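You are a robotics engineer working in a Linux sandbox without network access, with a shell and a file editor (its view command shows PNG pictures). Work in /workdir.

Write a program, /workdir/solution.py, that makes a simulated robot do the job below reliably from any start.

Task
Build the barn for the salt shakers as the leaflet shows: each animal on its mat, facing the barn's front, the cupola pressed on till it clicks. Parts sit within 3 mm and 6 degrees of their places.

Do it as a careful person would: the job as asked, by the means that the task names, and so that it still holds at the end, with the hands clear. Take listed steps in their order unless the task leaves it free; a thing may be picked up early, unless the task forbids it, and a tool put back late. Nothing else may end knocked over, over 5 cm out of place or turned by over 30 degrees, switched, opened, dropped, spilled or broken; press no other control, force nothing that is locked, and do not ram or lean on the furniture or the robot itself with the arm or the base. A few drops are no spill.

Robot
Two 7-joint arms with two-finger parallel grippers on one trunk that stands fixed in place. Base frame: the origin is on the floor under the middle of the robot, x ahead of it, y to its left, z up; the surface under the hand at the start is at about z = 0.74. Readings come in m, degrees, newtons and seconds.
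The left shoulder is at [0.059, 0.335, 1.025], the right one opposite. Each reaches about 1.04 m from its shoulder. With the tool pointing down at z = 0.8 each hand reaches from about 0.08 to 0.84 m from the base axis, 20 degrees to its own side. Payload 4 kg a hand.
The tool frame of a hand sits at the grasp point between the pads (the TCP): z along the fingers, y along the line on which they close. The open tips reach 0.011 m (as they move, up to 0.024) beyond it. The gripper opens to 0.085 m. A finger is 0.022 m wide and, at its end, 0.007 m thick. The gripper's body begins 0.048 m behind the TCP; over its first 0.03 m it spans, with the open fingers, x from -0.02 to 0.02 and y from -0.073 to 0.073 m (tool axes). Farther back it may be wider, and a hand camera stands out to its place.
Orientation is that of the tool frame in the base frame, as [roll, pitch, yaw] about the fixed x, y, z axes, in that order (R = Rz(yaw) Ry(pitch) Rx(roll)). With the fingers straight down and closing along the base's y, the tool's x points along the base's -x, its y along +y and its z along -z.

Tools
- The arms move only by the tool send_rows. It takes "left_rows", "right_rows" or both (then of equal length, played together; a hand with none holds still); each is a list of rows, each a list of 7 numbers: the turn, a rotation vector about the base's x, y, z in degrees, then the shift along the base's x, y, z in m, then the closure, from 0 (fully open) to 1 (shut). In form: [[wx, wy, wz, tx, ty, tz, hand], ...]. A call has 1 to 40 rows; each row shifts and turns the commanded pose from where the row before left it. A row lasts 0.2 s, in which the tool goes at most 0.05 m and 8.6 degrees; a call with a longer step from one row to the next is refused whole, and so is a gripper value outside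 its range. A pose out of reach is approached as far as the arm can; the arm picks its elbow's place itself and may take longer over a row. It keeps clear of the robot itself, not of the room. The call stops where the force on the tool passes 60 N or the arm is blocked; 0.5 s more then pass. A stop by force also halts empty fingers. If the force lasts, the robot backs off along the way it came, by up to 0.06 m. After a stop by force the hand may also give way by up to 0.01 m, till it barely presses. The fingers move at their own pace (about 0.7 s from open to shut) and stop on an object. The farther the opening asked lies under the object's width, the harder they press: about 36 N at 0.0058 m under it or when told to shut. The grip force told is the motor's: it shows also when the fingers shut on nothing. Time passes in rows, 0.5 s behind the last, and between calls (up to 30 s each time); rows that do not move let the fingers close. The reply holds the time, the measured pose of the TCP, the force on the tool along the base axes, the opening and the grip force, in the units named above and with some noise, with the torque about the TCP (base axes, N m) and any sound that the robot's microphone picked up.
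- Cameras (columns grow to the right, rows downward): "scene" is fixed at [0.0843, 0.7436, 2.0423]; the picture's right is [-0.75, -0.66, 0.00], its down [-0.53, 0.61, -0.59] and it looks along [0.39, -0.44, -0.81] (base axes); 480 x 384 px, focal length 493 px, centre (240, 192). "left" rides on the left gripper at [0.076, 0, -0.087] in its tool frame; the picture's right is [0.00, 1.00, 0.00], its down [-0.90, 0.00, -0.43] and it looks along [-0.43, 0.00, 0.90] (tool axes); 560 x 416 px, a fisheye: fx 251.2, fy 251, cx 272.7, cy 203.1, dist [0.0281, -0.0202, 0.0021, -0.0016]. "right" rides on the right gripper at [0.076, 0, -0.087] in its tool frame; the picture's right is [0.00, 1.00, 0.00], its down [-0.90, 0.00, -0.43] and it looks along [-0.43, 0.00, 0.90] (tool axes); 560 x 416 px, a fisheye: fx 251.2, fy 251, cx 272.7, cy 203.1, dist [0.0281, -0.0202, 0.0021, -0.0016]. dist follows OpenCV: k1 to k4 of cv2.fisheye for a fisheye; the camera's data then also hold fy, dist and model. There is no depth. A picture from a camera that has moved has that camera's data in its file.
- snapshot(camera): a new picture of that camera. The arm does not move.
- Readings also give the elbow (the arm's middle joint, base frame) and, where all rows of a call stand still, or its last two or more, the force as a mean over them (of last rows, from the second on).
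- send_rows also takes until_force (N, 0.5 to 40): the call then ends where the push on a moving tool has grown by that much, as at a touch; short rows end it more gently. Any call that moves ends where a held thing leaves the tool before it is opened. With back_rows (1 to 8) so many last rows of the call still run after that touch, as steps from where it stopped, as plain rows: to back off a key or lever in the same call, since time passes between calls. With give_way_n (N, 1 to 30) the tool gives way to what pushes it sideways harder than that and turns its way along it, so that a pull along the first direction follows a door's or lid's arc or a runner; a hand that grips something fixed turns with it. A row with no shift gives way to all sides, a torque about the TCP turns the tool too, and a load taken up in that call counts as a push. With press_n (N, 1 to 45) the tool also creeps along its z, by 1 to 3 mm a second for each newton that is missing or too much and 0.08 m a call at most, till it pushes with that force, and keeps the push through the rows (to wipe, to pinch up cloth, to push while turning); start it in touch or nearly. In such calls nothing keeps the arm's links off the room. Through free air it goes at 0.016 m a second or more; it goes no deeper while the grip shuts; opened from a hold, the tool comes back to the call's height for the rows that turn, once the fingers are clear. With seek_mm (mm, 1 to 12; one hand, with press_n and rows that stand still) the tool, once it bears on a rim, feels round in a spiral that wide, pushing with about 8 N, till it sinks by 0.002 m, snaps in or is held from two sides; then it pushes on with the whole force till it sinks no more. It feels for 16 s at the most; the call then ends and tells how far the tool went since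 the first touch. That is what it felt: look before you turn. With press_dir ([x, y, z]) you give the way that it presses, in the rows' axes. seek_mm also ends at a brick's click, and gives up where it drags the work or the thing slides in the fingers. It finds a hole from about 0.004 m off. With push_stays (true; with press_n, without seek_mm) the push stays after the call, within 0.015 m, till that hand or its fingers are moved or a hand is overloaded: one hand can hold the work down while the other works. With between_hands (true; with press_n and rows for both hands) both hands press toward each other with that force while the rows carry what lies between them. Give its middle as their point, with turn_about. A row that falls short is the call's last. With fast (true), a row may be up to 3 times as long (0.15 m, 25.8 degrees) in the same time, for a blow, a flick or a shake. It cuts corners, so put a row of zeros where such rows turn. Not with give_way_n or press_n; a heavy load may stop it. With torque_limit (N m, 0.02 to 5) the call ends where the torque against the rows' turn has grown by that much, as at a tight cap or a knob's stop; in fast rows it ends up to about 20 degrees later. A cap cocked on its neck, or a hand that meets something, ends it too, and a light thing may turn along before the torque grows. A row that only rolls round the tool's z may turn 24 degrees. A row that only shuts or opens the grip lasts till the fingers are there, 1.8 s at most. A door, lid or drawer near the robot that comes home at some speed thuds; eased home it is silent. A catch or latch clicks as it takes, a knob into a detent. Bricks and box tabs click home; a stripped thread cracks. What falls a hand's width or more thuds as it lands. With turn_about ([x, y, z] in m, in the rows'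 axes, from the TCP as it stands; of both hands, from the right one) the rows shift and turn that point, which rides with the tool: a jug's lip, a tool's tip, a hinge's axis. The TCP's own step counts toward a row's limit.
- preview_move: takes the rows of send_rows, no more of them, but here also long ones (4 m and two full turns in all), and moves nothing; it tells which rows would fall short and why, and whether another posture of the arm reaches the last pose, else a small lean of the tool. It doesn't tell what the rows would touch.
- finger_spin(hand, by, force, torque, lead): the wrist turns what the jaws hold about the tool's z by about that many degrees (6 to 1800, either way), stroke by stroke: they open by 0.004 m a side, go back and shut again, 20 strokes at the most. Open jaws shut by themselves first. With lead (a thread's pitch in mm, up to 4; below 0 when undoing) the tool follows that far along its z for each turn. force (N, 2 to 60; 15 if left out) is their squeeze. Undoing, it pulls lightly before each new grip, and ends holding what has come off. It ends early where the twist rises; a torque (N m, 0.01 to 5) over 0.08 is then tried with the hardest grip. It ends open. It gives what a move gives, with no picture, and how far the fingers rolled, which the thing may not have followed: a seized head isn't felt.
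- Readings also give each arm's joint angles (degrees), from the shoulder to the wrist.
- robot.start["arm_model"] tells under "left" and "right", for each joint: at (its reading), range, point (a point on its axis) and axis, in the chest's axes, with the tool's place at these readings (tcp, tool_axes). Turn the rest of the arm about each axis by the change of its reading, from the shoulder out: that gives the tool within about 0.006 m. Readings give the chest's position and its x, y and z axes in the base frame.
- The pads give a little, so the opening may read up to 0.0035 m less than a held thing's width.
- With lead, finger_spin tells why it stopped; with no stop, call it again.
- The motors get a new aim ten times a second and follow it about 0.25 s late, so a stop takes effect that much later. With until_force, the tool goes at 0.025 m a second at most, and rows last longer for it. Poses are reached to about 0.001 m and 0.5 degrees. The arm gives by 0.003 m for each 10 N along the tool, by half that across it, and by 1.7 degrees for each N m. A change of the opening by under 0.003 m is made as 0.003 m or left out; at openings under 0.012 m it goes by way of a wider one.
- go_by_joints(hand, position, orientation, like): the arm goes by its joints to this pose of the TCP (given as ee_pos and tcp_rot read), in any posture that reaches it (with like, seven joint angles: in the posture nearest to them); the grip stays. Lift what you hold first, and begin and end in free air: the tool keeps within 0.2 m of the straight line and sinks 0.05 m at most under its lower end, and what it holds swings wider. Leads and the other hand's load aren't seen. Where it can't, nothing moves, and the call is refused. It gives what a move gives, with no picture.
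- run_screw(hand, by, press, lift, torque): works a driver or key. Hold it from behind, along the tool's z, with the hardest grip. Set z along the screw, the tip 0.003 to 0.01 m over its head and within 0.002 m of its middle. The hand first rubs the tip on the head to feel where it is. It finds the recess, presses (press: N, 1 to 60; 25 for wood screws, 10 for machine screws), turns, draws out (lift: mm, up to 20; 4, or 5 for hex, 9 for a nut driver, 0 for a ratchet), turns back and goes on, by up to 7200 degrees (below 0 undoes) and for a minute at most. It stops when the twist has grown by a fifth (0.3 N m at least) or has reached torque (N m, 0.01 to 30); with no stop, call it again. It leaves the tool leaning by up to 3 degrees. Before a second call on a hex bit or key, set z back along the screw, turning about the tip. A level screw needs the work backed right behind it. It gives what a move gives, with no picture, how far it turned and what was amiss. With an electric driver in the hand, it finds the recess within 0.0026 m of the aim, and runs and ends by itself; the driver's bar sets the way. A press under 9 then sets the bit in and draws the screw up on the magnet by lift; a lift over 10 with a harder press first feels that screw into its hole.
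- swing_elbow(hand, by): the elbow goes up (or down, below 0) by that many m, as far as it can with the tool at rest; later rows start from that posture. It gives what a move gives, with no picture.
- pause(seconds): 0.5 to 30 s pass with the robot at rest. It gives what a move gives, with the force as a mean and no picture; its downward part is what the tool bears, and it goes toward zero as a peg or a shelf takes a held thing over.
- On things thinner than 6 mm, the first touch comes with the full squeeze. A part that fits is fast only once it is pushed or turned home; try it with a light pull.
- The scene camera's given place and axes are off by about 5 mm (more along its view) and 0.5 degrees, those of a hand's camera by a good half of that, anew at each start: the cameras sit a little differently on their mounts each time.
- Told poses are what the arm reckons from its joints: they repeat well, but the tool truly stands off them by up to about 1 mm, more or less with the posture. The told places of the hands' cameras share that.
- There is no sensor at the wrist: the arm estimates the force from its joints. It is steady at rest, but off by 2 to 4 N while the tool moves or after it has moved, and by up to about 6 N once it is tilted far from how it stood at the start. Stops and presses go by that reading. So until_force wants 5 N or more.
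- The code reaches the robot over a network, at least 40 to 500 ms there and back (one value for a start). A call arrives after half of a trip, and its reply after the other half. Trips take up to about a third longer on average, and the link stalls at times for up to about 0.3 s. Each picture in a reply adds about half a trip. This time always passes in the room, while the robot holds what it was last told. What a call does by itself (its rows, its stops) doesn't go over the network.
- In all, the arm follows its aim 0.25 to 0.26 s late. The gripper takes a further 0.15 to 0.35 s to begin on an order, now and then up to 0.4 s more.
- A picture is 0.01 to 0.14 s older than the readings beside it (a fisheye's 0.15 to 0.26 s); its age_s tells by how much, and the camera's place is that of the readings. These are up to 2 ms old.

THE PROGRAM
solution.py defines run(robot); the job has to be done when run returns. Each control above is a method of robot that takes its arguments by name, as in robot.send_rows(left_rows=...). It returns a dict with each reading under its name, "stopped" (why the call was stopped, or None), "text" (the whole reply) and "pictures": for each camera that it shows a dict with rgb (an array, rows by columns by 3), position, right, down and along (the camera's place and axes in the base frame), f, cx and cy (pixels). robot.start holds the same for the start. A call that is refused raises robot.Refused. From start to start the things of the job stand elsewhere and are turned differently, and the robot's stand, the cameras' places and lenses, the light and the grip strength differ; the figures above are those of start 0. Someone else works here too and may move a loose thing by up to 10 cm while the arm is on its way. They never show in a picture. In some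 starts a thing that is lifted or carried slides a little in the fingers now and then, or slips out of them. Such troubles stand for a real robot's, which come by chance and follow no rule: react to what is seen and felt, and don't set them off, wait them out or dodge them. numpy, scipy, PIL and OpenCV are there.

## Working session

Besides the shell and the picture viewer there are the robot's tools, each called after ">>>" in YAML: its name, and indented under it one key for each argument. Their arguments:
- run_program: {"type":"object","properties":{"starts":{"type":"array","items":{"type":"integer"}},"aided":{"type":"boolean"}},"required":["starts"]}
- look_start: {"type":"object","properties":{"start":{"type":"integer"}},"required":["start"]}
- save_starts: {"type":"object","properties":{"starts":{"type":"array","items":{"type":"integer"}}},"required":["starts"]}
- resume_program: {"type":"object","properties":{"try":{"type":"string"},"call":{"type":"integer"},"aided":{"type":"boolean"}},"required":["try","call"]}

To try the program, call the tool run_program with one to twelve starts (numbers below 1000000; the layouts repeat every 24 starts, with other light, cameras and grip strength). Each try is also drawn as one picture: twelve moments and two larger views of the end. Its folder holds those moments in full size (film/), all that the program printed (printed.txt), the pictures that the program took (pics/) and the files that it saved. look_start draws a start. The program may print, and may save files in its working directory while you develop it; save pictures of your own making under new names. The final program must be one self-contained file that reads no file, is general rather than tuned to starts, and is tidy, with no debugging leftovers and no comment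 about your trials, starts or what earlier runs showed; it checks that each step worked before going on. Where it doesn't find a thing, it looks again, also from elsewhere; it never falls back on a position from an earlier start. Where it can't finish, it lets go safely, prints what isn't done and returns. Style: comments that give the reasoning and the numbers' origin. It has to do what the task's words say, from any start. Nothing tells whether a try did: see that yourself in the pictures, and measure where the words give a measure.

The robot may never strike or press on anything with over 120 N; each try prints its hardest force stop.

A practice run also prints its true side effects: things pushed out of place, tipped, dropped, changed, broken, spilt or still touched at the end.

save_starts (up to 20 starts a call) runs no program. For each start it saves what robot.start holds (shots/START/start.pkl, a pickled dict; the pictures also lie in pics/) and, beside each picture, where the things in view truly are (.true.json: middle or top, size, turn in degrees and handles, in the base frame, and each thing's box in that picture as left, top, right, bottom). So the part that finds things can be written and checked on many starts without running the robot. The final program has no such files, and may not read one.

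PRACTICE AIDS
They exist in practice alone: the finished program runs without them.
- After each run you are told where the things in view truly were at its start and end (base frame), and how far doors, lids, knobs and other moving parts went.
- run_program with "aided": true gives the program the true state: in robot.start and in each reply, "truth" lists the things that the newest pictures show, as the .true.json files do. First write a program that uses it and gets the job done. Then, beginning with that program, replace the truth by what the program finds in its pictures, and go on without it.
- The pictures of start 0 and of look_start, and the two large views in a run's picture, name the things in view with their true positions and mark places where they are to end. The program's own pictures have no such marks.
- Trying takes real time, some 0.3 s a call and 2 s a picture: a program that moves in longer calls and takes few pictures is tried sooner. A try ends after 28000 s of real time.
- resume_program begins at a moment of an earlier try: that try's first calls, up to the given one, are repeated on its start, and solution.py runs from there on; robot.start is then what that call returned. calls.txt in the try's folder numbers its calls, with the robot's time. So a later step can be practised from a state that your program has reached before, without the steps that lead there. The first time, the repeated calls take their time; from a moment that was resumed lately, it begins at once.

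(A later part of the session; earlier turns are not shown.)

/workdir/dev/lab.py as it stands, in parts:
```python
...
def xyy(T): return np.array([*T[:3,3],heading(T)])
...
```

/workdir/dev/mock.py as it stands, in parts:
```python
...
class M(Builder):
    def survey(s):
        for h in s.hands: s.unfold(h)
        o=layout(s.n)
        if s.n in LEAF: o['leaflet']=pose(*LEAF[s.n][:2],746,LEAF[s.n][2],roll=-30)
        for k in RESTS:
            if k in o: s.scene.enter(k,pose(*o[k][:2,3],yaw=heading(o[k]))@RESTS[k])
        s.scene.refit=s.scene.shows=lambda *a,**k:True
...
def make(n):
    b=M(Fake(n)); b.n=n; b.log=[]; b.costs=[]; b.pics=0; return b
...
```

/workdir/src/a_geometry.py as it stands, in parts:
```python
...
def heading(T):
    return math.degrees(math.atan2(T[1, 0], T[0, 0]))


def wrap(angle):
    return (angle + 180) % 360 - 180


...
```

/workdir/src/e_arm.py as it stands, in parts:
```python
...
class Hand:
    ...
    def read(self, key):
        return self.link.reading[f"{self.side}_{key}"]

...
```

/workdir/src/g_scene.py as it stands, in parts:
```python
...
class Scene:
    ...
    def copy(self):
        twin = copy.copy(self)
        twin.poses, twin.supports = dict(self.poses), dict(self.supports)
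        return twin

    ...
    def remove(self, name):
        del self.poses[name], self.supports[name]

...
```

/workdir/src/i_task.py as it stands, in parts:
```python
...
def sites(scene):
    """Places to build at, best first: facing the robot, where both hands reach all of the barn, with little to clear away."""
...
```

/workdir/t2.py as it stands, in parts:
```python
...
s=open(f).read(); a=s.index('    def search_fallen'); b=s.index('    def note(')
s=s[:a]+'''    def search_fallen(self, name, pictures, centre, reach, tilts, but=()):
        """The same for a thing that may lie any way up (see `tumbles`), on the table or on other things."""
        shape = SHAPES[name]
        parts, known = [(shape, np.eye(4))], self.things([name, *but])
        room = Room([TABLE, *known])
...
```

View /workdir/v/a.png

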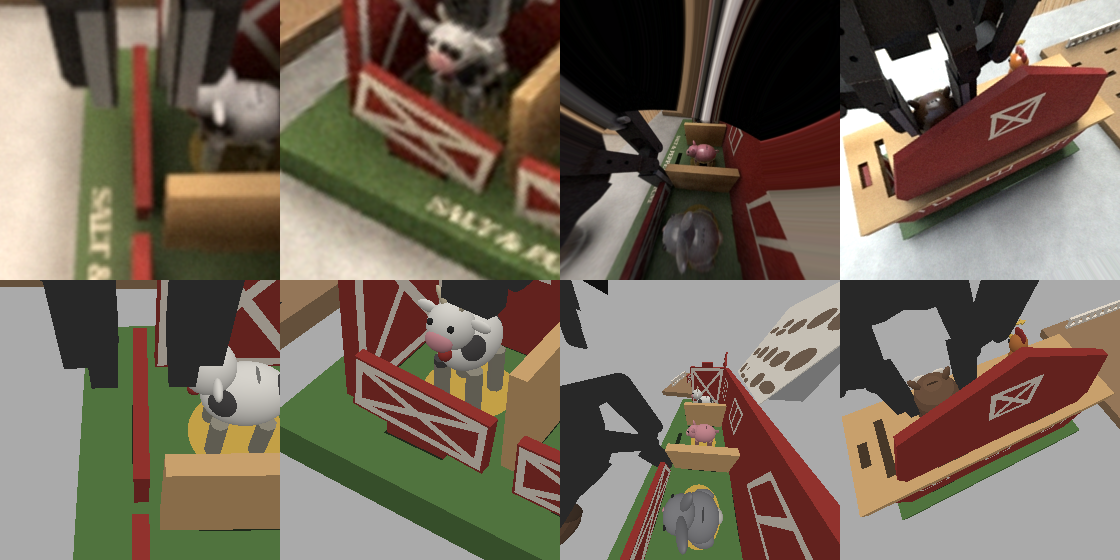

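```bash
cd /workdir && grep -n "RESTS\|SMALL\b" src/*.py | cut -c1-150; cat > t.py <<'E'
exec(open('dev/mock.py').read().split("if __name__")[0])
for n in range(24):
    b=make(n); b.survey(); sc=b.scene
    def q(s): return ((s[0,3]-560)/55)**2+(s[1,3]/70)**2+(wrap(heading(s)+90)/25)**2
    a=sites(sc); sc2=sc.copy(); sc2.remove('loft'); c=sites(sc2)
    print(n,[(xyy(s)[[0,1,3]].round().tolist(),round(float(q(s)),1)) for s in a[:2]],len(a),'| no loft',[(xyy(s)[[0,1,3]].round().tolist(),round(float(q(s)),1)) for s in c[:1]],'loft',xyy(sc.poses['loft'])[[0,1,3]].round(),'ext',sc.extent[0][:2].round(),sc.extent[1][:2].round(),flush=True)
E
python t.py
```

```text
src/b_shapes.py:161:SMALL = (*ANIMALS, "cupola", "vane")
src/g_scene.py:8:RESTS = {"rack": pose(z=TABLE_Z + 16), "base": pose(z=TABLE_Z + 20), "loft": pose(z=TABLE_Z + LOFT_THICK),
src/g_scene.py:107:        rest = RESTS.get(name)
src/g_scene.py:153:        guesses = candidates(parts, [RESTS[name]], pictures, known, centre, reach)
src/g_scene.py:183:        best = self.search(name, pictures, centre, reach, but) if name in RESTS else (0, None)
src/h_handling.py:182:            if other != name and other in SMALL and not scene.supports[other] and within(T, scene.poses[name], 100, 181):
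src/h_handling.py:332:            self.scene.move(name, pose(*guess[:2, 3], yaw=heading(guess)) @ RESTS[name])
src/i_task.py:71:        places = [pose(x, y, yaw=heading(site) + turn) @ RESTS[name] for turn in (0, 90, 180, 270)]
src/i_task.py:77:    here, fixed = scene.poses["base"], Room(scene.things(("base", *SMALL)))
src/i_task.py:78:    small = [Room([(SHAPES[name], scene.poses[name])]) for name in SMALL if name in scene.poses]
src/i_task.py:99:        for name in SMALL:
src/i_task.py:129:        for name in RESTS:
src/i_task.py:197:            name in RACK_PLACES or name in SMALL and in_the_way(name, poses[name], poses["base"]))), key=self.height, reverse=True)
src/i_task.py:203:        if scene.fallen(name) and name in (*SMALL, *RACK_PLACES) or name in SMALL and not handy(self.hands, scene, name, scene.poses
0 [([590.0, 35.0, -80.0], 0.7), ([550.0, 50.0, -80.0], 0.7)] 21 | no loft [([570.0, -25.0, -100.0], 0.3)] loft [ 532. -290.   83.] ext [ 393. -433.] [874. 527.]
1 [([490.0, -25.0, -90.0], 1.7), ([530.0, -25.0, -110.0], 1.1)] 10 | no loft [([610.0, -25.0, -100.0], 1.1)] loft [ 642. -285.   88.] ext [ 420. -527.] [973. 471.]
2 [([590.0, -55.0, -90.0], 0.9), ([550.0, -40.0, -90.0], 0.4)] 18 | no loft [([590.0, -55.0, -90.0], 0.9)] loft [ 554. -374.   89.] ext [ 405. -513.] [969. 412.]
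3 [([590.0, 35.0, -100.0], 0.7), ([610.0, 5.0, -70.0], 1.5)] 32 | no loft [([590.0, -10.0, -90.0], 0.3)] loft [ 490. -291.   90.] ext [ 317. -447.] [916. 530.]
4 [([590.0, -55.0, -80.0], 1.1), ([630.0, -55.0, -90.0], 2.2)] 15 | no loft [([590.0, -70.0, -90.0], 1.3)] loft [ 632. -382.   83.] ext [ 420. -532.] [1014.  432.]
5 [([470.0, -10.0, -100.0], 2.9), ([510.0, 5.0, -120.0], 2.3)] 6 | no loft [([570.0, -10.0, -90.0], 0.1)] loft [ 608. -249.   92.] ext [ 426. -518.] [1006.  542.]
6 [([610.0, -40.0, -90.0], 1.2), ([550.0, -40.0, -90.0], 0.4)] 22 | no loft [([610.0, -40.0, -90.0], 1.2)] loft [ 598. -375.   83.] ext [ 383. -586.] [939. 429.]
7 [([570.0, 35.0, -90.0], 0.3), ([610.0, 35.0, -90.0], 1.1)] 17 | no loft [([590.0, 20.0, -90.0], 0.4)] loft [ 571. -294.   94.] ext [ 379. -435.] [800. 485.]
8 [([560.0, 73.0, -92.0], 1.1), ([590.0, 35.0, -70.0], 1.2)] 22 | no loft [([550.0, 5.0, -90.0], 0.0)] loft [ 489. -240.  -90.] ext [ 333. -378.] [864. 610.]
9 [([530.0, 5.0, -90.0], 0.3), ([590.0, 20.0, -80.0], 0.5)] 34 | no loft [([550.0, 5.0, -80.0], 0.2)] loft [ 598. -324.   90.] ext [ 439. -509.] [880. 558.]
10 [([610.0, -85.0, -90.0], 2.3), ([550.0, -85.0, -90.0], 1.5)] 16 | no loft [([610.0, -85.0, -90.0], 2.3)] loft [ 626. -434.   91.] ext [ 436. -573.] [962. 381.]
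11 [([550.0, -25.0, -90.0], 0.2), ([590.0, -40.0, -110.0], 1.3)] 13 | no loft [([550.0, -25.0, -90.0], 0.2)] loft [ 502. -377.   88.] ext [ 318. -516.] [820. 436.]
12 [([570.0, 80.0, -90.0], 1.3), ([610.0, 80.0, -90.0], 2.1)] 17 | no loft [([570.0, 5.0, -90.0], 0.0)] loft [ 534. -240.   89.] ext [ 383. -378.] [930. 529.]
13 [([570.0, 5.0, -100.0], 0.2), ([610.0, 5.0, -90.0], 0.8)] 45 | no loft [([570.0, 5.0, -100.0], 0.2)] loft [ 527. -357.   90.] ext [ 382. -495.] [914. 570.]
14 [([610.0, -25.0, -90.0], 1.0), ([570.0, -25.0, -90.0], 0.2)] 17 | no loft [([610.0, -25.0, -90.0], 1.0)] loft [ 610. -357.   95.] ext [ 441. -594.] [1012.  446.]
15 [([560.0, -45.0, -84.0], 0.5), ([550.0, -55.0, -110.0], 1.3)] 16 | no loft [([560.0, -45.0, -84.0], 0.5)] loft [ 490. -393.   87.] ext [ 350. -533.] [779. 432.]
16 [([490.0, 50.0, -100.0], 2.3), ([530.0, 35.0, -120.0], 2.0)] 17 | no loft [([490.0, 50.0, -100.0], 2.3)] loft [ 432. -362.   87.] ext [ 288. -503.] [744. 522.]
17 [([610.0, -70.0, -90.0], 1.8), ([550.0, -55.0, -90.0], 0.7)] 15 | no loft [([610.0, -70.0, -90.0], 1.8)] loft [ 525. -450.   90.] ext [ 388. -588.] [845. 408.]
18 [([610.0, -100.0, -80.0], 3.0), ([570.0, -85.0, -90.0], 1.5)] 8 | no loft [([570.0, -100.0, -90.0], 2.1)] loft [ 490. -398.   91.] ext [ 329. -576.] [900. 361.]
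19 [([610.0, -25.0, -90.0], 1.0), ([570.0, -25.0, -100.0], 0.3)] 25 | no loft [([610.0, -25.0, -90.0], 1.0)] loft [ 594. -362.   93.] ext [ 434. -504.] [914. 508.]
20 [([470.0, -25.0, -110.0], 3.4), ([650.0, -40.0, -60.0], 4.4)] 3 | no loft [([570.0, -40.0, -100.0], 0.5)] loft [ 554. -293.   82.] ext [ 371. -511.] [866. 449.]
21 [([550.0, -25.0, -90.0], 0.2), ([590.0, -25.0, -90.0], 0.4)] 27 | no loft [([550.0, -25.0, -90.0], 0.2)] loft [ 451. -390.   89.] ext [ 280. -529.] [780. 475.]
22 [([573.0, -79.0, -97.0], 1.4), ([530.0, -70.0, -90.0], 1.3)] 11 | no loft [([573.0, -79.0, -97.0], 1.4)] loft [ 544. -423.  112.] ext [ 342. -570.] [951. 479.]
23 [([590.0, -100.0, -90.0], 2.3), ([550.0, -100.0, -80.0], 2.2)] 12 | no loft [([590.0, -100.0, -90.0], 2.3)] loft [ 603. -444.  -84.] ext [ 428. -586.] [993. 376.]
```

```bash
cd /workdir && cat src/a_geometry.py | sed -n '1,259p' | grep -n "def \|^class " ; sed -n '/^class Room/,$p' src/a_geometry.py; sed -n '/^def within/,+4p;/^def apart/,+4p;/^def between/,+8p;/^def bounds/,+5p' src/a_geometry.py; sed -n 155,168p src/b_shapes.py; cat dev/test_*.py | head -40
```

```text
19:def pose(x=0.0, y=0.0, z=0.0, yaw=0.0, pitch=0.0, roll=0.0):
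26:def frame(origin, axes):
32:def inv(T):
36:def apply(T, points):
40:def shifted(T, by):
44:def raised(T, by):
48:def spin(rotvec):
52:def turn_between(A, B):
57:def apart(A, B):
62:def within(A, B, distance, turn):
66:def heading(T):
70:def wrap(angle):
74:def norm(v):
78:def unit(v):
82:def angle(u, v):
86:def bounds(things):
92:def between(A, B, step, turn):
99:class Hull:
102:    def __init__(self, points, colour, paint=False):
110:    def outside(self, points):
114:    def skin(self, step):
123:    def cast(self, eye, x, y):
138:class Egg:
141:    def __init__(self, centre, radii, colour, roll=0, pitch=0, yaw=0, paint=False):
148:    def outside(self, points):
153:    def skin(self, step):
159:    def cast(self, eye, x, y):
169:        def normal(where):
175:def box(x, y, z, colour, paint=False):
180:def around(middle, size):
184:def plate(outline, thickness, colour, paint=False):
190:def mirrored(outline):
194:def lathe(profile, colour, x=0, y=0, sides=24, paint=False):
202:class Shape:
205:    def __init__(self, *solids, shaded=True):
215:    def outside(self, points):
218:    def nearest(self, points, limit):
228:    def skin(self, step):
237:class Room:
240:    def __init__(self, things):
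245:    def gaps(self, things, limit):
255:    def gap(self, things, limit):
258:    def clears(self, things, gap):
class Room:
    """Things, as (shape, pose), to keep clear of."""

    def __init__(self, things):
        self.things = [(shape, inv(T)) for shape, T in things]
        corners = np.array([apply(T, shape.corners) for shape, T in things]).reshape(-1, 8, 3)
        self.low, self.high = corners.min(1), corners.max(1)

    def gaps(self, things, limit):
        """The distance, up to a limit, of each pair that may be nearer than that; below 0 where they overlap."""
        far = max(limit, 0)
        for shape, T in things:
            corners = apply(T, shape.corners)
            for index in np.flatnonzero(np.all((self.low < corners.max(0) + far) & (self.high > corners.min(0) - far), axis=1)):
                other, back = self.things[index]
                skin = shape.skin(12 if limit >= 15 else max(2.5, round(shape.radius / 25)))
                yield other.nearest(apply(back @ T, skin), limit)

    def gap(self, things, limit):
        return min([limit, *self.gaps(things, limit)])

    def clears(self, things, gap):
        return all(found >= gap for found in self.gaps(things, gap))
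def apart(A, B):
    """Distance and angle between two poses."""
    return norm(B[:3, 3] - A[:3, 3]), norm(turn_between(A, B))


def within(A, B, distance, turn):
    return bool(np.all(np.less(apart(A, B), (distance, turn))))


def heading(T):
def bounds(things):
    """The low and the high corner of the box round some (shape, pose) things."""
    points = np.concatenate([apply(T, shape.skin(12)) for shape, T in things])
    return points.min(0), points.max(0)


def between(A, B, step, turn):
    """Poses from after A up to B on the straight way, at most a step and a turn apart."""
    count = max(1, *np.ceil(np.divide(apart(A, B), (step, turn))))
    shift, rotvec = B[:3, 3] - A[:3, 3], turn_between(A, B)
    return [frame(A[:3, 3] + t * shift, spin(t * rotvec) @ A[:3, :3]) for t in np.arange(1, count + 1) / count]


class Hull:
    """A convex solid with flat faces. As paint it only recolours what it encloses."""
    stand = Hull([(x, y, z) for x in (-170, 170) for y, z in ((3, 0), (3, high), (0.43 * high, 0.25 * high))], TABLE_GREY)
    return Shape(box(424, (0, 3), (0, high), (235, 228, 215)), stand,
                 *(Egg((x, 0, z), (rx, 1, rz), (125, 105, 88), paint=True) for x, z, rx, rz in blots))


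ANIMALS = {"cow": COW, "pig": PIG, "rabbit": RABBIT, "hen": HEN, "owl": OWL}
SMALL = (*ANIMALS, "cupola", "vane")
SHAPES = {"base": BASE, "back wall": BACK_WALL, "gable": GABLE, "rail": RAIL, "rack": RACK, "loft": LOFT, "roof": ROOF,
          "cupola": CUPOLA, "vane": VANE, "leaflet": leaflet(300), **ANIMALS,
          **dict.fromkeys(("left end wall", "right end wall"), END_WALL),
          **dict.fromkeys(("left divider", "right divider"), DIVIDER),
          **dict.fromkeys(("left gate", "middle gate", "right gate"), GATE)}



def assemble():
    b.once("survey", b.survey); b.job = 'vane'
    if not b.deliveries['vane', 'rack']:
        b.carry('vane', lambda: [b.scene.poses['rack'] @ pose(RACK_HOLE, yaw=y) for y in range(0, 360, 30)], 'rack')
    _log('vane in rack', _six(inv(b.scene.poses['rack']) @ b.scene.poses['vane'])); raise SystemExit
b.assemble = assemble
```

```bash
cd /workdir && wc -l src/*.py && cat src/a_geometry.py src/b_shapes.py
```

```text
   259 src/a_geometry.py
   220 src/b_shapes.py
   256 src/c_vision.py
   129 src/d_search.py
   229 src/e_arm.py
   298 src/f_grasps.py
   264 src/g_scene.py
   421 src/h_handling.py
   314 src/i_task.py
  2390 total
import collections
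import contextlib
import copy
import functools
import itertools
import math

import cv2
import numpy as np
from scipy import fft
from scipy.spatial import ConvexHull
from scipy.spatial.transform import Rotation

# ----------------------------------------------------------------------------
# Poses and solids. All lengths are mm and all angles degrees; a pose is a 4x4.
# ----------------------------------------------------------------------------


def pose(x=0.0, y=0.0, z=0.0, yaw=0.0, pitch=0.0, roll=0.0):
    (ca, sa), (cb, sb), (cc, sc) = ((math.cos(a), math.sin(a)) for a in map(math.radians, (yaw, pitch, roll)))
    return np.array([[ca * cb, ca * sb * sc - sa * cc, ca * sb * cc + sa * sc, x],
                     [sa * cb, sa * sb * sc + ca * cc, sa * sb * cc - ca * sc, y],
                     [-sb, cb * sc, cb * cc, z], [0, 0, 0, 1]])


def frame(origin, axes):
    T = np.eye(4)
    T[:3, :3], T[:3, 3] = axes, origin
    return T


def inv(T):
    return np.linalg.inv(T)     # transposing would let rounding errors grow from move to move


def apply(T, points):
    return np.asarray(points, float) @ T[:3, :3].T + T[:3, 3]


def shifted(T, by):
    return frame(T[:3, 3] + by, T[:3, :3])


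def raised(T, by):
    return shifted(T, (0, 0, by))


def spin(rotvec):
    return cv2.Rodrigues(np.radians(np.array(rotvec, float)))[0]


def turn_between(A, B):
    """The rotation vector, in the outer axes, that turns pose A into pose B."""
    return Rotation.from_matrix(B[:3, :3] @ A[:3, :3].T).as_rotvec(degrees=True)


def apart(A, B):
    """Distance and angle between two poses."""
    return norm(B[:3, 3] - A[:3, 3]), norm(turn_between(A, B))


def within(A, B, distance, turn):
    return bool(np.all(np.less(apart(A, B), (distance, turn))))


def heading(T):
    return math.degrees(math.atan2(T[1, 0], T[0, 0]))


def wrap(angle):
    return (angle + 180) % 360 - 180


def norm(v):
    return float(np.linalg.norm(v))


def unit(v):
    return np.asarray(v, float) / norm(v)


def angle(u, v):
    return math.degrees(math.acos(min(max(unit(u) @ unit(v), -1), 1)))


def bounds(things):
    """The low and the high corner of the box round some (shape, pose) things."""
    points = np.concatenate([apply(T, shape.skin(12)) for shape, T in things])
    return points.min(0), points.max(0)


def between(A, B, step, turn):
    """Poses from after A up to B on the straight way, at most a step and a turn apart."""
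    count = max(1, *np.ceil(np.divide(apart(A, B), (step, turn))))
    shift, rotvec = B[:3, 3] - A[:3, 3], turn_between(A, B)
    return [frame(A[:3, 3] + t * shift, spin(t * rotvec) @ A[:3, :3]) for t in np.arange(1, count + 1) / count]


class Hull:
    """A convex solid with flat faces. As paint it only recolours what it encloses."""

    def __init__(self, points, colour, paint=False):
        hull = ConvexHull(points)
        planes = np.unique(hull.equations.round(5), axis=0)
        self.normals, self.offsets = planes[:, :3], -planes[:, 3]
        self.corners = hull.points[hull.vertices]
        self.triangles = hull.points[hull.simplices]
        self.colour, self.paint = np.float32(colour), paint

    def outside(self, points):
        """How far the points are outside (a lower bound); negative inside."""
        return (self.normals @ points.T - self.offsets[:, None]).max(0)

    def skin(self, step):
        """Points all over the surface, about a step apart."""
        points = []
        for a, b, c in self.triangles:
            n = int(max(norm(b - a), norm(c - a), norm(c - b)) / step) + 1
            i, j = np.tril_indices(n + 1)
            points.append(a + np.outer(i, b - a) / n + np.outer(j, c - b) / n)
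        return np.concatenate(points)

    def cast(self, eye, x, y):
        """Inverse depth (0 for a miss) and normal of what the rays (x, y, 1) of a
        pinhole at the pose `eye` hit. A plane's inverse depth is linear in x and y."""
        gaps = self.offsets - self.normals @ eye[:3, 3]
        front = gaps < 0
        if not front.any():
            return None
        k = np.float32(self.normals @ eye[:3, :3] / np.where(gaps == 0, 1e-6, gaps)[:, None])[:, :, None, None]
        planes = k[:, 0] * x + (k[:, 1] * y + k[:, 2])
        entries = planes[front]
        near = entries.min(0)
        hit = near > planes[~front].max(0, initial=0)
        return near * hit, lambda where: self.normals[front][entries[:, where].argmin(0)]


class Egg:
    """An ellipsoid, turned about its centre by roll, pitch and yaw."""

    def __init__(self, centre, radii, colour, roll=0, pitch=0, yaw=0, paint=False):
        self.centre, self.radii = np.array(centre, float), np.array(radii, float)
        self.axes = pose(yaw=yaw, pitch=pitch, roll=roll)[:3, :3]
        self.squash = (self.axes / self.radii).T        # maps it onto the unit ball
        self.corners = self.centre + np.array(list(itertools.product(*zip(-self.radii, self.radii)))) @ self.axes.T
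        self.colour, self.paint = np.float32(colour), paint

    def outside(self, points):
        q = (points - self.centre) @ self.squash.T
        size = np.linalg.norm(q, axis=-1) + 1e-9
        return size * (size - 1) / (np.linalg.norm(q / self.radii, axis=-1) + 1e-9)

    def skin(self, step):
        n = int(13 * (self.radii.max() / step) ** 2) + 12
        z = np.linspace(-1, 1, n)
        turn, r = 2.39996 * np.arange(n), np.sqrt(1 - z * z)       # the golden angle spreads them evenly
        return self.centre + (np.c_[r * np.cos(turn), r * np.sin(turn), z] * self.radii) @ self.axes.T

    def cast(self, eye, x, y):
        start = self.squash @ (eye[:3, 3] - self.centre)
        far = start @ start - 1
        if far <= 0:
            return None
        rays = [m[0] * x + (m[1] * y + m[2]) for m in self.squash @ eye[:3, :3]]
        along = -sum(s * r for s, r in zip(start, rays))
        root = along * along - far * sum(r * r for r in rays)
        near = np.float32((along + np.sqrt(np.abs(root))) / far * ((root > 0) & (along > 0)))

        def normal(where):
            n = (start + np.stack([r[where] for r in rays], -1) / near[where][:, None]) @ self.squash
            return n / np.linalg.norm(n, axis=1, keepdims=True)
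        return near, normal


def box(x, y, z, colour, paint=False):
    """A box; each extent is a (low, high) pair, or a full size about zero."""
    return Hull(list(itertools.product(*[(-e / 2, e / 2) if np.isscalar(e) else e for e in (x, y, z)])), colour, paint)


def around(middle, size):
    return middle - size / 2, middle + size / 2


def plate(outline, thickness, colour, paint=False):
    """An (x, z) outline given a thickness along y."""
    sides = (-thickness / 2, thickness / 2) if np.isscalar(thickness) else thickness
    return Hull([(x, y, z) for x, z in outline for y in sides], colour, paint)


def mirrored(outline):
    return list(outline) + [(-x, z) for x, z in outline]


def lathe(profile, colour, x=0, y=0, sides=24, paint=False):
    """A round solid about an upright axis, from (radius, z) pairs."""
    turns = np.arange(sides) * 2 * np.pi / sides
    grow = 2 / (1 + math.cos(math.pi / sides))      # so that the polygon has the circle's mean width
    return Hull([(x + grow * r * math.cos(a), y + grow * r * math.sin(a), z) for r, z in profile for a in turns],
                colour, paint)


class Shape:
    """A rigid thing made of solids."""

    def __init__(self, *solids, shaded=True):
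        self.solids, self.shaded = solids, shaded
        self.matter = [s for s in solids if not s.paint]
        corners = np.concatenate([s.corners for s in self.matter])
        self.low, self.high = corners.min(0), corners.max(0)
        self.corners = np.array(list(itertools.product(*zip(self.low, self.high))))
        self.middle, self.radius = (self.low + self.high) / 2, norm(self.high - self.low) / 2
        self.lows, self.highs = (np.array([end(s.corners, axis=0) for s in self.matter]) for end in (np.min, np.max))
        self.skins = {}

    def outside(self, points):
        return np.min([s.outside(points) for s in self.matter], axis=0)

    def nearest(self, points, limit):
        """The least distance of any of the points, if that is under the limit."""
        far = max(limit, 0)
        for axis in (2, 1, 0):
            points = points[np.abs(points[:, axis] - self.middle[axis]) < self.high[axis] - self.middle[axis] + far]
            if not len(points):
                return limit
        near = np.all((self.lows < points.max(0) + far) & (self.highs > points.min(0) - far), axis=1)
        return min((self.matter[index].outside(points).min() for index in np.flatnonzero(near)), default=limit)

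    def skin(self, step):
        """Points all over the surface. The corners come first, so that thinning out keeps them."""
        if step not in self.skins:
            points = np.concatenate([s.corners for s in self.matter] + [s.skin(step) for s in self.matter])
            points = points[np.abs(self.outside(points)) < 0.5]
            self.skins[step] = points[np.unique(np.round(points / (0.6 * step)), axis=0, return_index=True)[1]]
        return self.skins[step]


class Room:
    """Things, as (shape, pose), to keep clear of."""

    def __init__(self, things):
        self.things = [(shape, inv(T)) for shape, T in things]
        corners = np.array([apply(T, shape.corners) for shape, T in things]).reshape(-1, 8, 3)
        self.low, self.high = corners.min(1), corners.max(1)

    def gaps(self, things, limit):
        """The distance, up to a limit, of each pair that may be nearer than that; below 0 where they overlap."""
        far = max(limit, 0)
        for shape, T in things:
            corners = apply(T, shape.corners)
            for index in np.flatnonzero(np.all((self.low < corners.max(0) + far) & (self.high > corners.min(0) - far), axis=1)):
                other, back = self.things[index]
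                skin = shape.skin(12 if limit >= 15 else max(2.5, round(shape.radius / 25)))
                yield other.nearest(apply(back @ T, skin), limit)

    def gap(self, things, limit):
        return min([limit, *self.gaps(things, limit)])

    def clears(self, things, gap):
        return all(found >= gap for found in self.gaps(things, gap))


# ----------------------------------------------------------------------------
# The kit, measured with the hand cameras.
# ----------------------------------------------------------------------------

TABLE_Z = 740
TABLE_GREY = (170, 170, 170)
TABLE = Shape(box(4000, 4000, (-200, 0), TABLE_GREY)), pose(z=TABLE_Z)
GREEN, YELLOW, RED, TRIM = (80, 115, 62), (195, 160, 70), (145, 50, 45), (225, 215, 200)
WOOD, BOARD, SLATE, BLACK, GOLD = (200, 160, 108), (148, 118, 88), (79, 81, 87), (40, 40, 40), (210, 172, 80)

TAB = 10
STALL, SIDE, MAT_Y, BACK_Y, GATE_Y = 83.2, 124.7, 4.5, 46, -39.5


def slot(x, y, length, width, top, colour):
    return box(around(x, length), around(y, width), around(top, 1), colour, paint=True)


def mat(x, y, top, colour):
    return Egg((x, y, top), (22, 22, 0.5), colour, paint=True)


def pair(centre, radii, colour, roll=0, pitch=0, yaw=0, paint=False):
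    """An ellipsoid and its mirror image in the plane x = 0."""
    return [Egg(np.multiply(centre, (side, 1, 1)), radii, colour, roll, side * pitch, side * yaw, paint) for side in (-1, 1)]


def ball(centre, radius, colour):
    return Egg(centre, (radius,) * 3, colour)


def tab(x, width, thickness, colour):
    return box(around(x, width), thickness, (-TAB, 0), colour)


def bar(a, b, width, thickness, colour=TRIM):
    """A strip of trim from a to b (x, z), on both faces of a plate."""
    side = unit((a[1] - b[1], b[0] - a[0])) * width / 2
    return plate([np.add(end, sign * side) for end in (a, b) for sign in (-1, 1)], thickness + 1, colour, paint=True)


def framed(x, width, low, high, strip, thickness, crossed):
    inner = around(x, width - 2 * strip), (low + strip, high - strip)
    (x0, x1), (z0, z1) = inner
    bars = [((x0, z0), (x1, z1)), ((x0, z1), (x1, z0))] if crossed else [((x, z0), (x, z1))]
    return [box(around(x, width), thickness + 1, (low, high), TRIM, paint=True),
            box(inner[0], thickness + 1, inner[1], RED, paint=True), *(bar(a, b, strip, thickness) for a, b in bars)]


PIT = (30, 40, 26)
BASE = Shape(box(296, 132, (-18, 0), GREEN),
             *(slot(x, BACK_Y, 31, 9, 0, PIT) for x in (-STALL, STALL)),
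             *(slot(x, MAT_Y, 9, 41, 0, PIT) for x in (-SIDE, -STALL / 2, STALL / 2, SIDE)),
             *(slot(x, GATE_Y, 31, 7, 0, PIT) for x in (-STALL, 0, STALL)),
             *(mat(x, MAT_Y, 0, YELLOW) for x in (-STALL, 0, STALL)))

WALL_HIGH = 90
BACK_WALL = Shape(box(257, 8, (0, 89), RED), *(tab(x, 30, 8, RED) for x in (-STALL, STALL)),
                  *(s for x in (-STALL, 0, STALL) for s in framed(x, 35.6, 43.9, 77.2, 3.3, 8, crossed=False)))
END_WALL = Shape(box(72, 8, (0, WALL_HIGH), RED), tab(0, 40, 8, RED), box(23.3, 8, (WALL_HIGH, 98), RED),
                 *framed(0, 69.5, 1.5, 88.5, 5.3, 8, crossed=True))
DIVIDER = Shape(box(72, 8, (0, 50), WOOD), tab(0, 40, 8, WOOD))
GATE = Shape(box(67.6, 6, (0, 28), RED), tab(0, 30, 6, RED), *framed(0, 65.5, 1, 27, 3.5, 6, crossed=True))
GABLE = Shape(plate(mirrored([(95, 0), (95, 19), (69, 78.7), (0, 108.5)]), 6, RED),
              *(tab(x, 30, 6, RED) for x in (-50, 50)), *framed(0, 32, 57.7, 89.2, 3.7, 6, crossed=True))
RAIL = Shape(box(170, 6, (0, 5), TRIM), box(170, 6, (16, 22), TRIM), *(tab(x, 30, 6, TRIM) for x in (-50, 50)),
             *(box(around(x, 6), 5, (0, 20), TRIM) for x in np.linspace(-81, 81, 9)))
LOFT_THICK, LOFT_MAT, LOFT_SLOT_Y, EAVE_X = 12, 40, 38, 105.3
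KNOT = (70, 55, 40)
LOFT = Shape(box(276, 102, (-LOFT_THICK, 0), WOOD), box(10, 40, (0, 28), WOOD),
             *(s for side in (-1, 1) for s in (
                 slot(side * SIDE, 0, 9, 25, 0, KNOT), slot(side * EAVE_X, 0, 9, 61, 0, KNOT),
                 slot(side * 50, LOFT_SLOT_Y, 31, 7, 0, KNOT), slot(side * 50, -LOFT_SLOT_Y, 31, 7, 0, KNOT),
                 mat(side * LOFT_MAT, 0, 0, YELLOW))))


def gambrel(thickness, y, colour):
    eave, knee, ridge = np.array([(114, 10), (78.7, 89), (0, 123.4)])
    inner = [corner - thickness * np.array(way) for corner, way in ((eave, (1.08, 0)), (knee, (0.66, 0.8)), (ridge, (0, 1.08)))]
    return [plate(np.multiply(outline, (side, 1)), y, colour) for side in (-1, 1)
            for outline in ([eave, knee, *inner[:2]], [knee, ridge, *inner[1:]])]


PLINTH = 140
ROOF = Shape(*gambrel(5, 93, SLATE), *gambrel(7.5, (-48.6, -46.5), TRIM), *gambrel(7.5, (46.5, 48.6), TRIM),
             *(box(around(x, 16), 94, (0, 13), TRIM) for x in (-EAVE_X, EAVE_X)),
             *(box(around(x, 8), 60, (-TAB, 0), WOOD) for x in (-EAVE_X, EAVE_X)),
             box(32, 32, (110, PLINTH), TRIM), lathe([(5, 130), (5, 147), (4, 149)], BOARD))
RACK_HOLE = 118.5
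RACK = Shape(box(270, 290, (-16, 0), BOARD), slot(RACK_HOLE, 0, 7.7, 7.7, 0, BLACK))
RACK_PLACES = {"back wall": (0, 125), "gable": (0, 75), "left end wall": (-55, 25), "right end wall": (55, 25),
               "left divider": (-55, -25), "right divider": (55, -25),
               "left gate": (-98, -75), "middle gate": (0, -75), "right gate": (98, -75), "rail": (0, -125)}


def legs(x, y, radius, high, colour):
    return [lathe([(radius, 0), (radius, high)], colour, i * x, j * y, sides=8) for i in (-1, 1) for j in (-1, 1)]


def eyes(x, y, z):
    return pair((x, y, z), (1.5, 1.5, 1.5), BLACK)


def holes(y, z, colour):
    return Egg((0, y, z), (4.2, 0.8, 2), np.multiply(colour, 0.55), paint=True)


# An animal's origin lies under the middle of its body, and it faces its own -y, as the barn does.
HIDE, SPOT, PINK, BROWN, DARK_BROWN = (215, 212, 205), (70, 68, 68), (196, 135, 142), (112, 84, 64), (85, 66, 52)
ORANGE, FUR = (172, 105, 55), (122, 122, 125)
COW = Shape(Egg((0, 0, 30.2), (12.9, 18, 13), HIDE), ball((0, -16.5, 46.9), 10.4, HIDE), *legs(8.6, 9.6, 3.8, 22, (140, 135, 120)),
            *pair((13.4, -14.7, 50.8), (4.9, 1.8, 2.7), HIDE), *pair((5.5, -15.7, 58.8), (1.4, 1.4, 5.4), (205, 192, 162), pitch=27),
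            Egg((0, -25.7, 44.3), (6.5, 3.7, 4.6), PINK), *eyes(5.1, -24.6, 51.6), ball((0, -20.6, 34.3), 3.1, RED),
            Egg((0, 18.8, 25.7), (1.3, 1.3, 8.7), (140, 135, 120)), holes(2.7, 42.5, HIDE),
            *(Egg(at, radii, SPOT, paint=True) for at, radii in (((2.2, 13.5, 36.9), (6.3, 3.5, 7)), ((-9.6, 8.1, 25.4), (3.5,) * 3),
                                                                 ((-7.9, -12.4, 24.4), (6,) * 3), ((9.1, -11.1, 35.3), (6,) * 3))))
PIG = Shape(Egg((0, 0, 22.8), (15, 18.4, 13.8), PINK), Egg((0, -16.1, 25.8), (10.4, 9.3, 10.8), PINK),
            *legs(8.2, 10.5, 3.8, 15, (155, 110, 105)), *pair((7.5, -15.9, 36.4), (3.6, 1.9, 5.2), PINK, roll=20, pitch=23),
            Egg((0, -25, 22.8), (6.4, 3.4, 5), (195, 150, 145)), *eyes(5.2, -23.6, 30.5),
            Egg((0, 19.5, 28.5), (1.2, 3.6, 3.9), PINK), holes(3.7, 36, PINK))
RABBIT = Shape(Egg((0, 0, 17.9), (14.8, 17.4, 15.7), FUR), lathe([(10.2, 0), (10.2, 5)], FUR, sides=16),
               Egg((0, -14.3, 35.6), (10.3, 11.6, 9.7), FUR), *pair((5, -8, 57.2), (3.5, 2.8, 16.5), FUR, roll=-15, pitch=7.4),
               *pair((13, 3.6, 12), (4.8, 10.3, 9.1), FUR), *pair((7.3, -16.9, 4), (4.6, 7.5, 3.7), FUR),
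               ball((0, -25.8, 34.2), 1.8, PINK), *eyes(7.3, -21.2, 38.9), ball((0, 16.7, 12.2), 5.1, (180, 178, 170)),
               Egg((0, -10.9, 26.9), (9.8, 9.8, 2), YELLOW, roll=11), holes(3.3, 33.3, FUR))
HEN = Shape(Egg((0, 0, 18.8), (16.2, 19.7, 16.3), ORANGE), lathe([(10, 0), (10, 5)], ORANGE, sides=16),
            Egg((0, -11.4, 37.5), (8.3, 8.3, 15.7), ORANGE, roll=-6.7), Egg((0, -12.8, 54.6), (7.9, 8.8, 7.8), ORANGE),
            Egg((0, -23, 53.3), (2, 4.1, 2), YELLOW), *eyes(6.5, -17.4, 56.2), Egg((0, -20.5, 47), (1.8, 2.3, 4.2), RED),
            *(Egg((0, y, z), (1.6, 3.1, 4.4), RED) for y, z in ((-17.4, 62.7), (-12.9, 63.8), (-8.3, 62.8))),
            *pair((16.3, 2.7, 22.1), (3, 13.3, 8.4), (100, 74, 55)), Egg((0, 16.6, 38.3), (2.8, 4.5, 13), ORANGE, roll=-17),
            *pair((6.4, 17.1, 34.5), (2.6, 4.2, 11.3), ORANGE, roll=-16, pitch=13), holes(3, 34.8, ORANGE))
OWL = Shape(lathe([(10, 0), (16.5, 9.5), (18.8, 20.3), (17.8, 34.7), (17.1, 51.8), (14.2, 58.4), (6.6, 64), (0, 64.6)], BROWN, sides=20),
            *pair((7.7, -15.6, 50), (7.6, 2.3, 7.6), TRIM), *pair((8, -17.2, 50), (4.3, 1.5, 4.3), ORANGE),
            *pair((7.6, -18.4, 49.8), (2.3, 1, 2.3), BLACK), Egg((0, -18.5, 42.8), (2, 2, 4.7), BLACK),
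            *pair((11.5, -2.7, 65.1), (2.5, 2.4, 6.5), BROWN, pitch=23.4), *pair((17.7, 2.5, 27.4), (2.5, 10.8, 16.6), DARK_BROWN),
            *pair((5.3, -14.8, 2.1), (4.1, 5.2, 2.1), ORANGE), Egg((0, -14.3, 20.5), (12, 8, 12.5), TRIM, paint=True),
            holes(0, 64.6, BROWN))
CUPOLA_HIGH = 33
CUPOLA = Shape(lathe([(12.8, 0), (12.8, 22)], (125, 45, 40)), lathe([(16, 22), (16, 24.2), (6.3, CUPOLA_HIGH)], SLATE),
               Egg((0, 0, CUPOLA_HIGH), (4.8, 4.8, 0.5), (30, 30, 30), paint=True))
# The vane's origin is under its collar; its arrow points along its own x.
ARROW_Z, BRASS = 20.6, (145, 115, 58)
VANE = Shape(lathe([(1.4, -12.4), (2.7, -9), (2.7, ARROW_Z - 3)], BRASS, sides=12), lathe([(6, 0), (6, 2.5)], BRASS, sides=16),
             *(plate([(x, ARROW_Z + side * z) for x, z in outline for side in (-1, 1)], 3, GOLD) for outline in
               ([(-26, 8), (-17, 8), (-13, 3)], [(-15, 3), (15, 3)], [(12, 8), (26.2, 0)])))


def leaflet(high):
    """The leaflet up to a height, with its sheet in the plane y = 0 and its pictures as blots."""
    blots = [(-163, 215, 35, 11), (-79, 228, 28, 12), (-82, 202, 35, 11), (0, 210, 34, 18), (81, 216, 32, 19), (163, 214, 40, 28),
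             (-162, 126, 32, 19), (-81, 127, 34, 25), (0, 124, 28, 27), (81, 118, 38, 25), (163, 126, 32, 28),
             (-161, 38, 25, 29), (-81, 48, 7, 9), (-80, 12, 34, 10), (0, 10, 22, 10), (81, 38, 32, 30), (163, 43, 41, 18)]
    stand = Hull([(x, y, z) for x in (-170, 170) for y, z in ((3, 0), (3, high), (0.43 * high, 0.25 * high))], TABLE_GREY)
    return Shape(box(424, (0, 3), (0, high), (235, 228, 215)), stand,
                 *(Egg((x, 0, z), (rx, 1, rz), (125, 105, 88), paint=True) for x, z, rx, rz in blots))


ANIMALS = {"cow": COW, "pig": PIG, "rabbit": RABBIT, "hen": HEN, "owl": OWL}
SMALL = (*ANIMALS, "cupola", "vane")
SHAPES = {"base": BASE, "back wall": BACK_WALL, "gable": GABLE, "rail": RAIL, "rack": RACK, "loft": LOFT, "roof": ROOF,
          "cupola": CUPOLA, "vane": VANE, "leaflet": leaflet(300), **ANIMALS,
          **dict.fromkeys(("left end wall", "right end wall"), END_WALL),
          **dict.fromkeys(("left divider", "right divider"), DIVIDER),
          **dict.fromkeys(("left gate", "middle gate", "right gate"), GATE)}


# ----------------------------------------------------------------------------
# The gripper, in its tool frame. It is drawn to hide what it hides, and its
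# outline in its own camera's picture tells how that camera sits on its mount.
# ----------------------------------------------------------------------------

OPEN = 85.2
MOUNT = pose(76.4, 0, -87, pitch=-25.5) @ pose(yaw=90)     # the camera as the data sheet has it


def tip_rise(width):
    """How much farther than when open the fingers reach: they swing on links of 57.5 mm."""
    return math.sqrt(57.5 ** 2 - (37 + (width - OPEN) / 2) ** 2) - 44


def tip_reach(width):
    return 11 + tip_rise(width)


@functools.lru_cache(maxsize=None)
def gripper(width):
    swing = np.array([(width - OPEN) / 2, tip_rise(width)])
    turn = math.atan2(37, 44) - math.atan2(*(swing + (37, 44)))
    root, crank = np.array([13.2, -77.5]), np.array([30.6, -83.5])
    inner, outer = swing + (50.2, -33.5), swing + (68.2, -40)
    knee = crank + spin((0, 0, math.degrees(turn)))[:2, :2] @ (31.5, -4.1)
    ring = np.array([(math.cos(a), math.sin(a)) for a in np.arange(16) * math.pi / 8])

    def link(a, b, radius):
        return np.r_[a + radius * ring, b + radius * ring]

    # Each piece: its half thickness along x and its (y, z) outline.
    pieces = [(7.1, swing + [(48, -35), (56, -35), (56, 4.6), (48, 4.6)]),
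              (9.2, swing + [(50, -29.3), (68, -35.8), (68, -41.9), (46, -41.9)]),
              (12.15, link(inner, 0.6 * inner + 0.4 * root, 5.75)),
              (17.3, link(0.63 * inner + 0.37 * root, root, 5.95)),
              (12, link(outer, knee, 5.95)), (11, link(knee, crank, 6.5)),
              (8, [(0, -49.4), (8.2, -47.2), (15.95, -47.2), (15.95, -60), (0, -60)]),
              (10.9, [(0, -51.3), (15.95, -51.3), (20.15, -53.45), (26, -60), (0, -60)]),
              (7.7, [(0, -58), (20, -58), (32, -66), (44.6, -85), (0, -90)])]
    pad = np.add(mirrored([(10.9, -26.1), (10.9, 8.05), (7.9, 11.1)]), (0, swing[1]))
    pads = [plate(pad, side * (swing[0] + np.array([42.65, 49.25])), BLACK) for side in (-1, 1)]
    rest = [Hull([(x, side * y, z) for x in (-half, half) for y, z in outline], BLACK)
            for half, outline in pieces for side in (-1, 1)]
    return Shape(*pads, *rest, shaded=False)


# What lies behind the gripper: the wrist, the gripper's housing, and the camera on its bracket.
SHELL = (205, 205, 205)
WRIST = Shape(lathe([(46, -355), (46, -140)], SHELL, sides=12), lathe([(38, -142), (38, -84)], BLACK, sides=12),
              box((-58, 0), 44, (-120, -79), BLACK), box((60, 102), 40, (-125, -78), BLACK), box((30, 62), 30, (-125, -95), BLACK))
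UPPER_ARM, FOREARM, WRIST_BACK = 420, 315, 311      # shoulder to elbow to wrist to TCP, from the arm's model
LINKS = [Shape(lathe([(52, -45), (52, length + 45)], SHELL, sides=10)) for length in (UPPER_ARM, FOREARM)]
```

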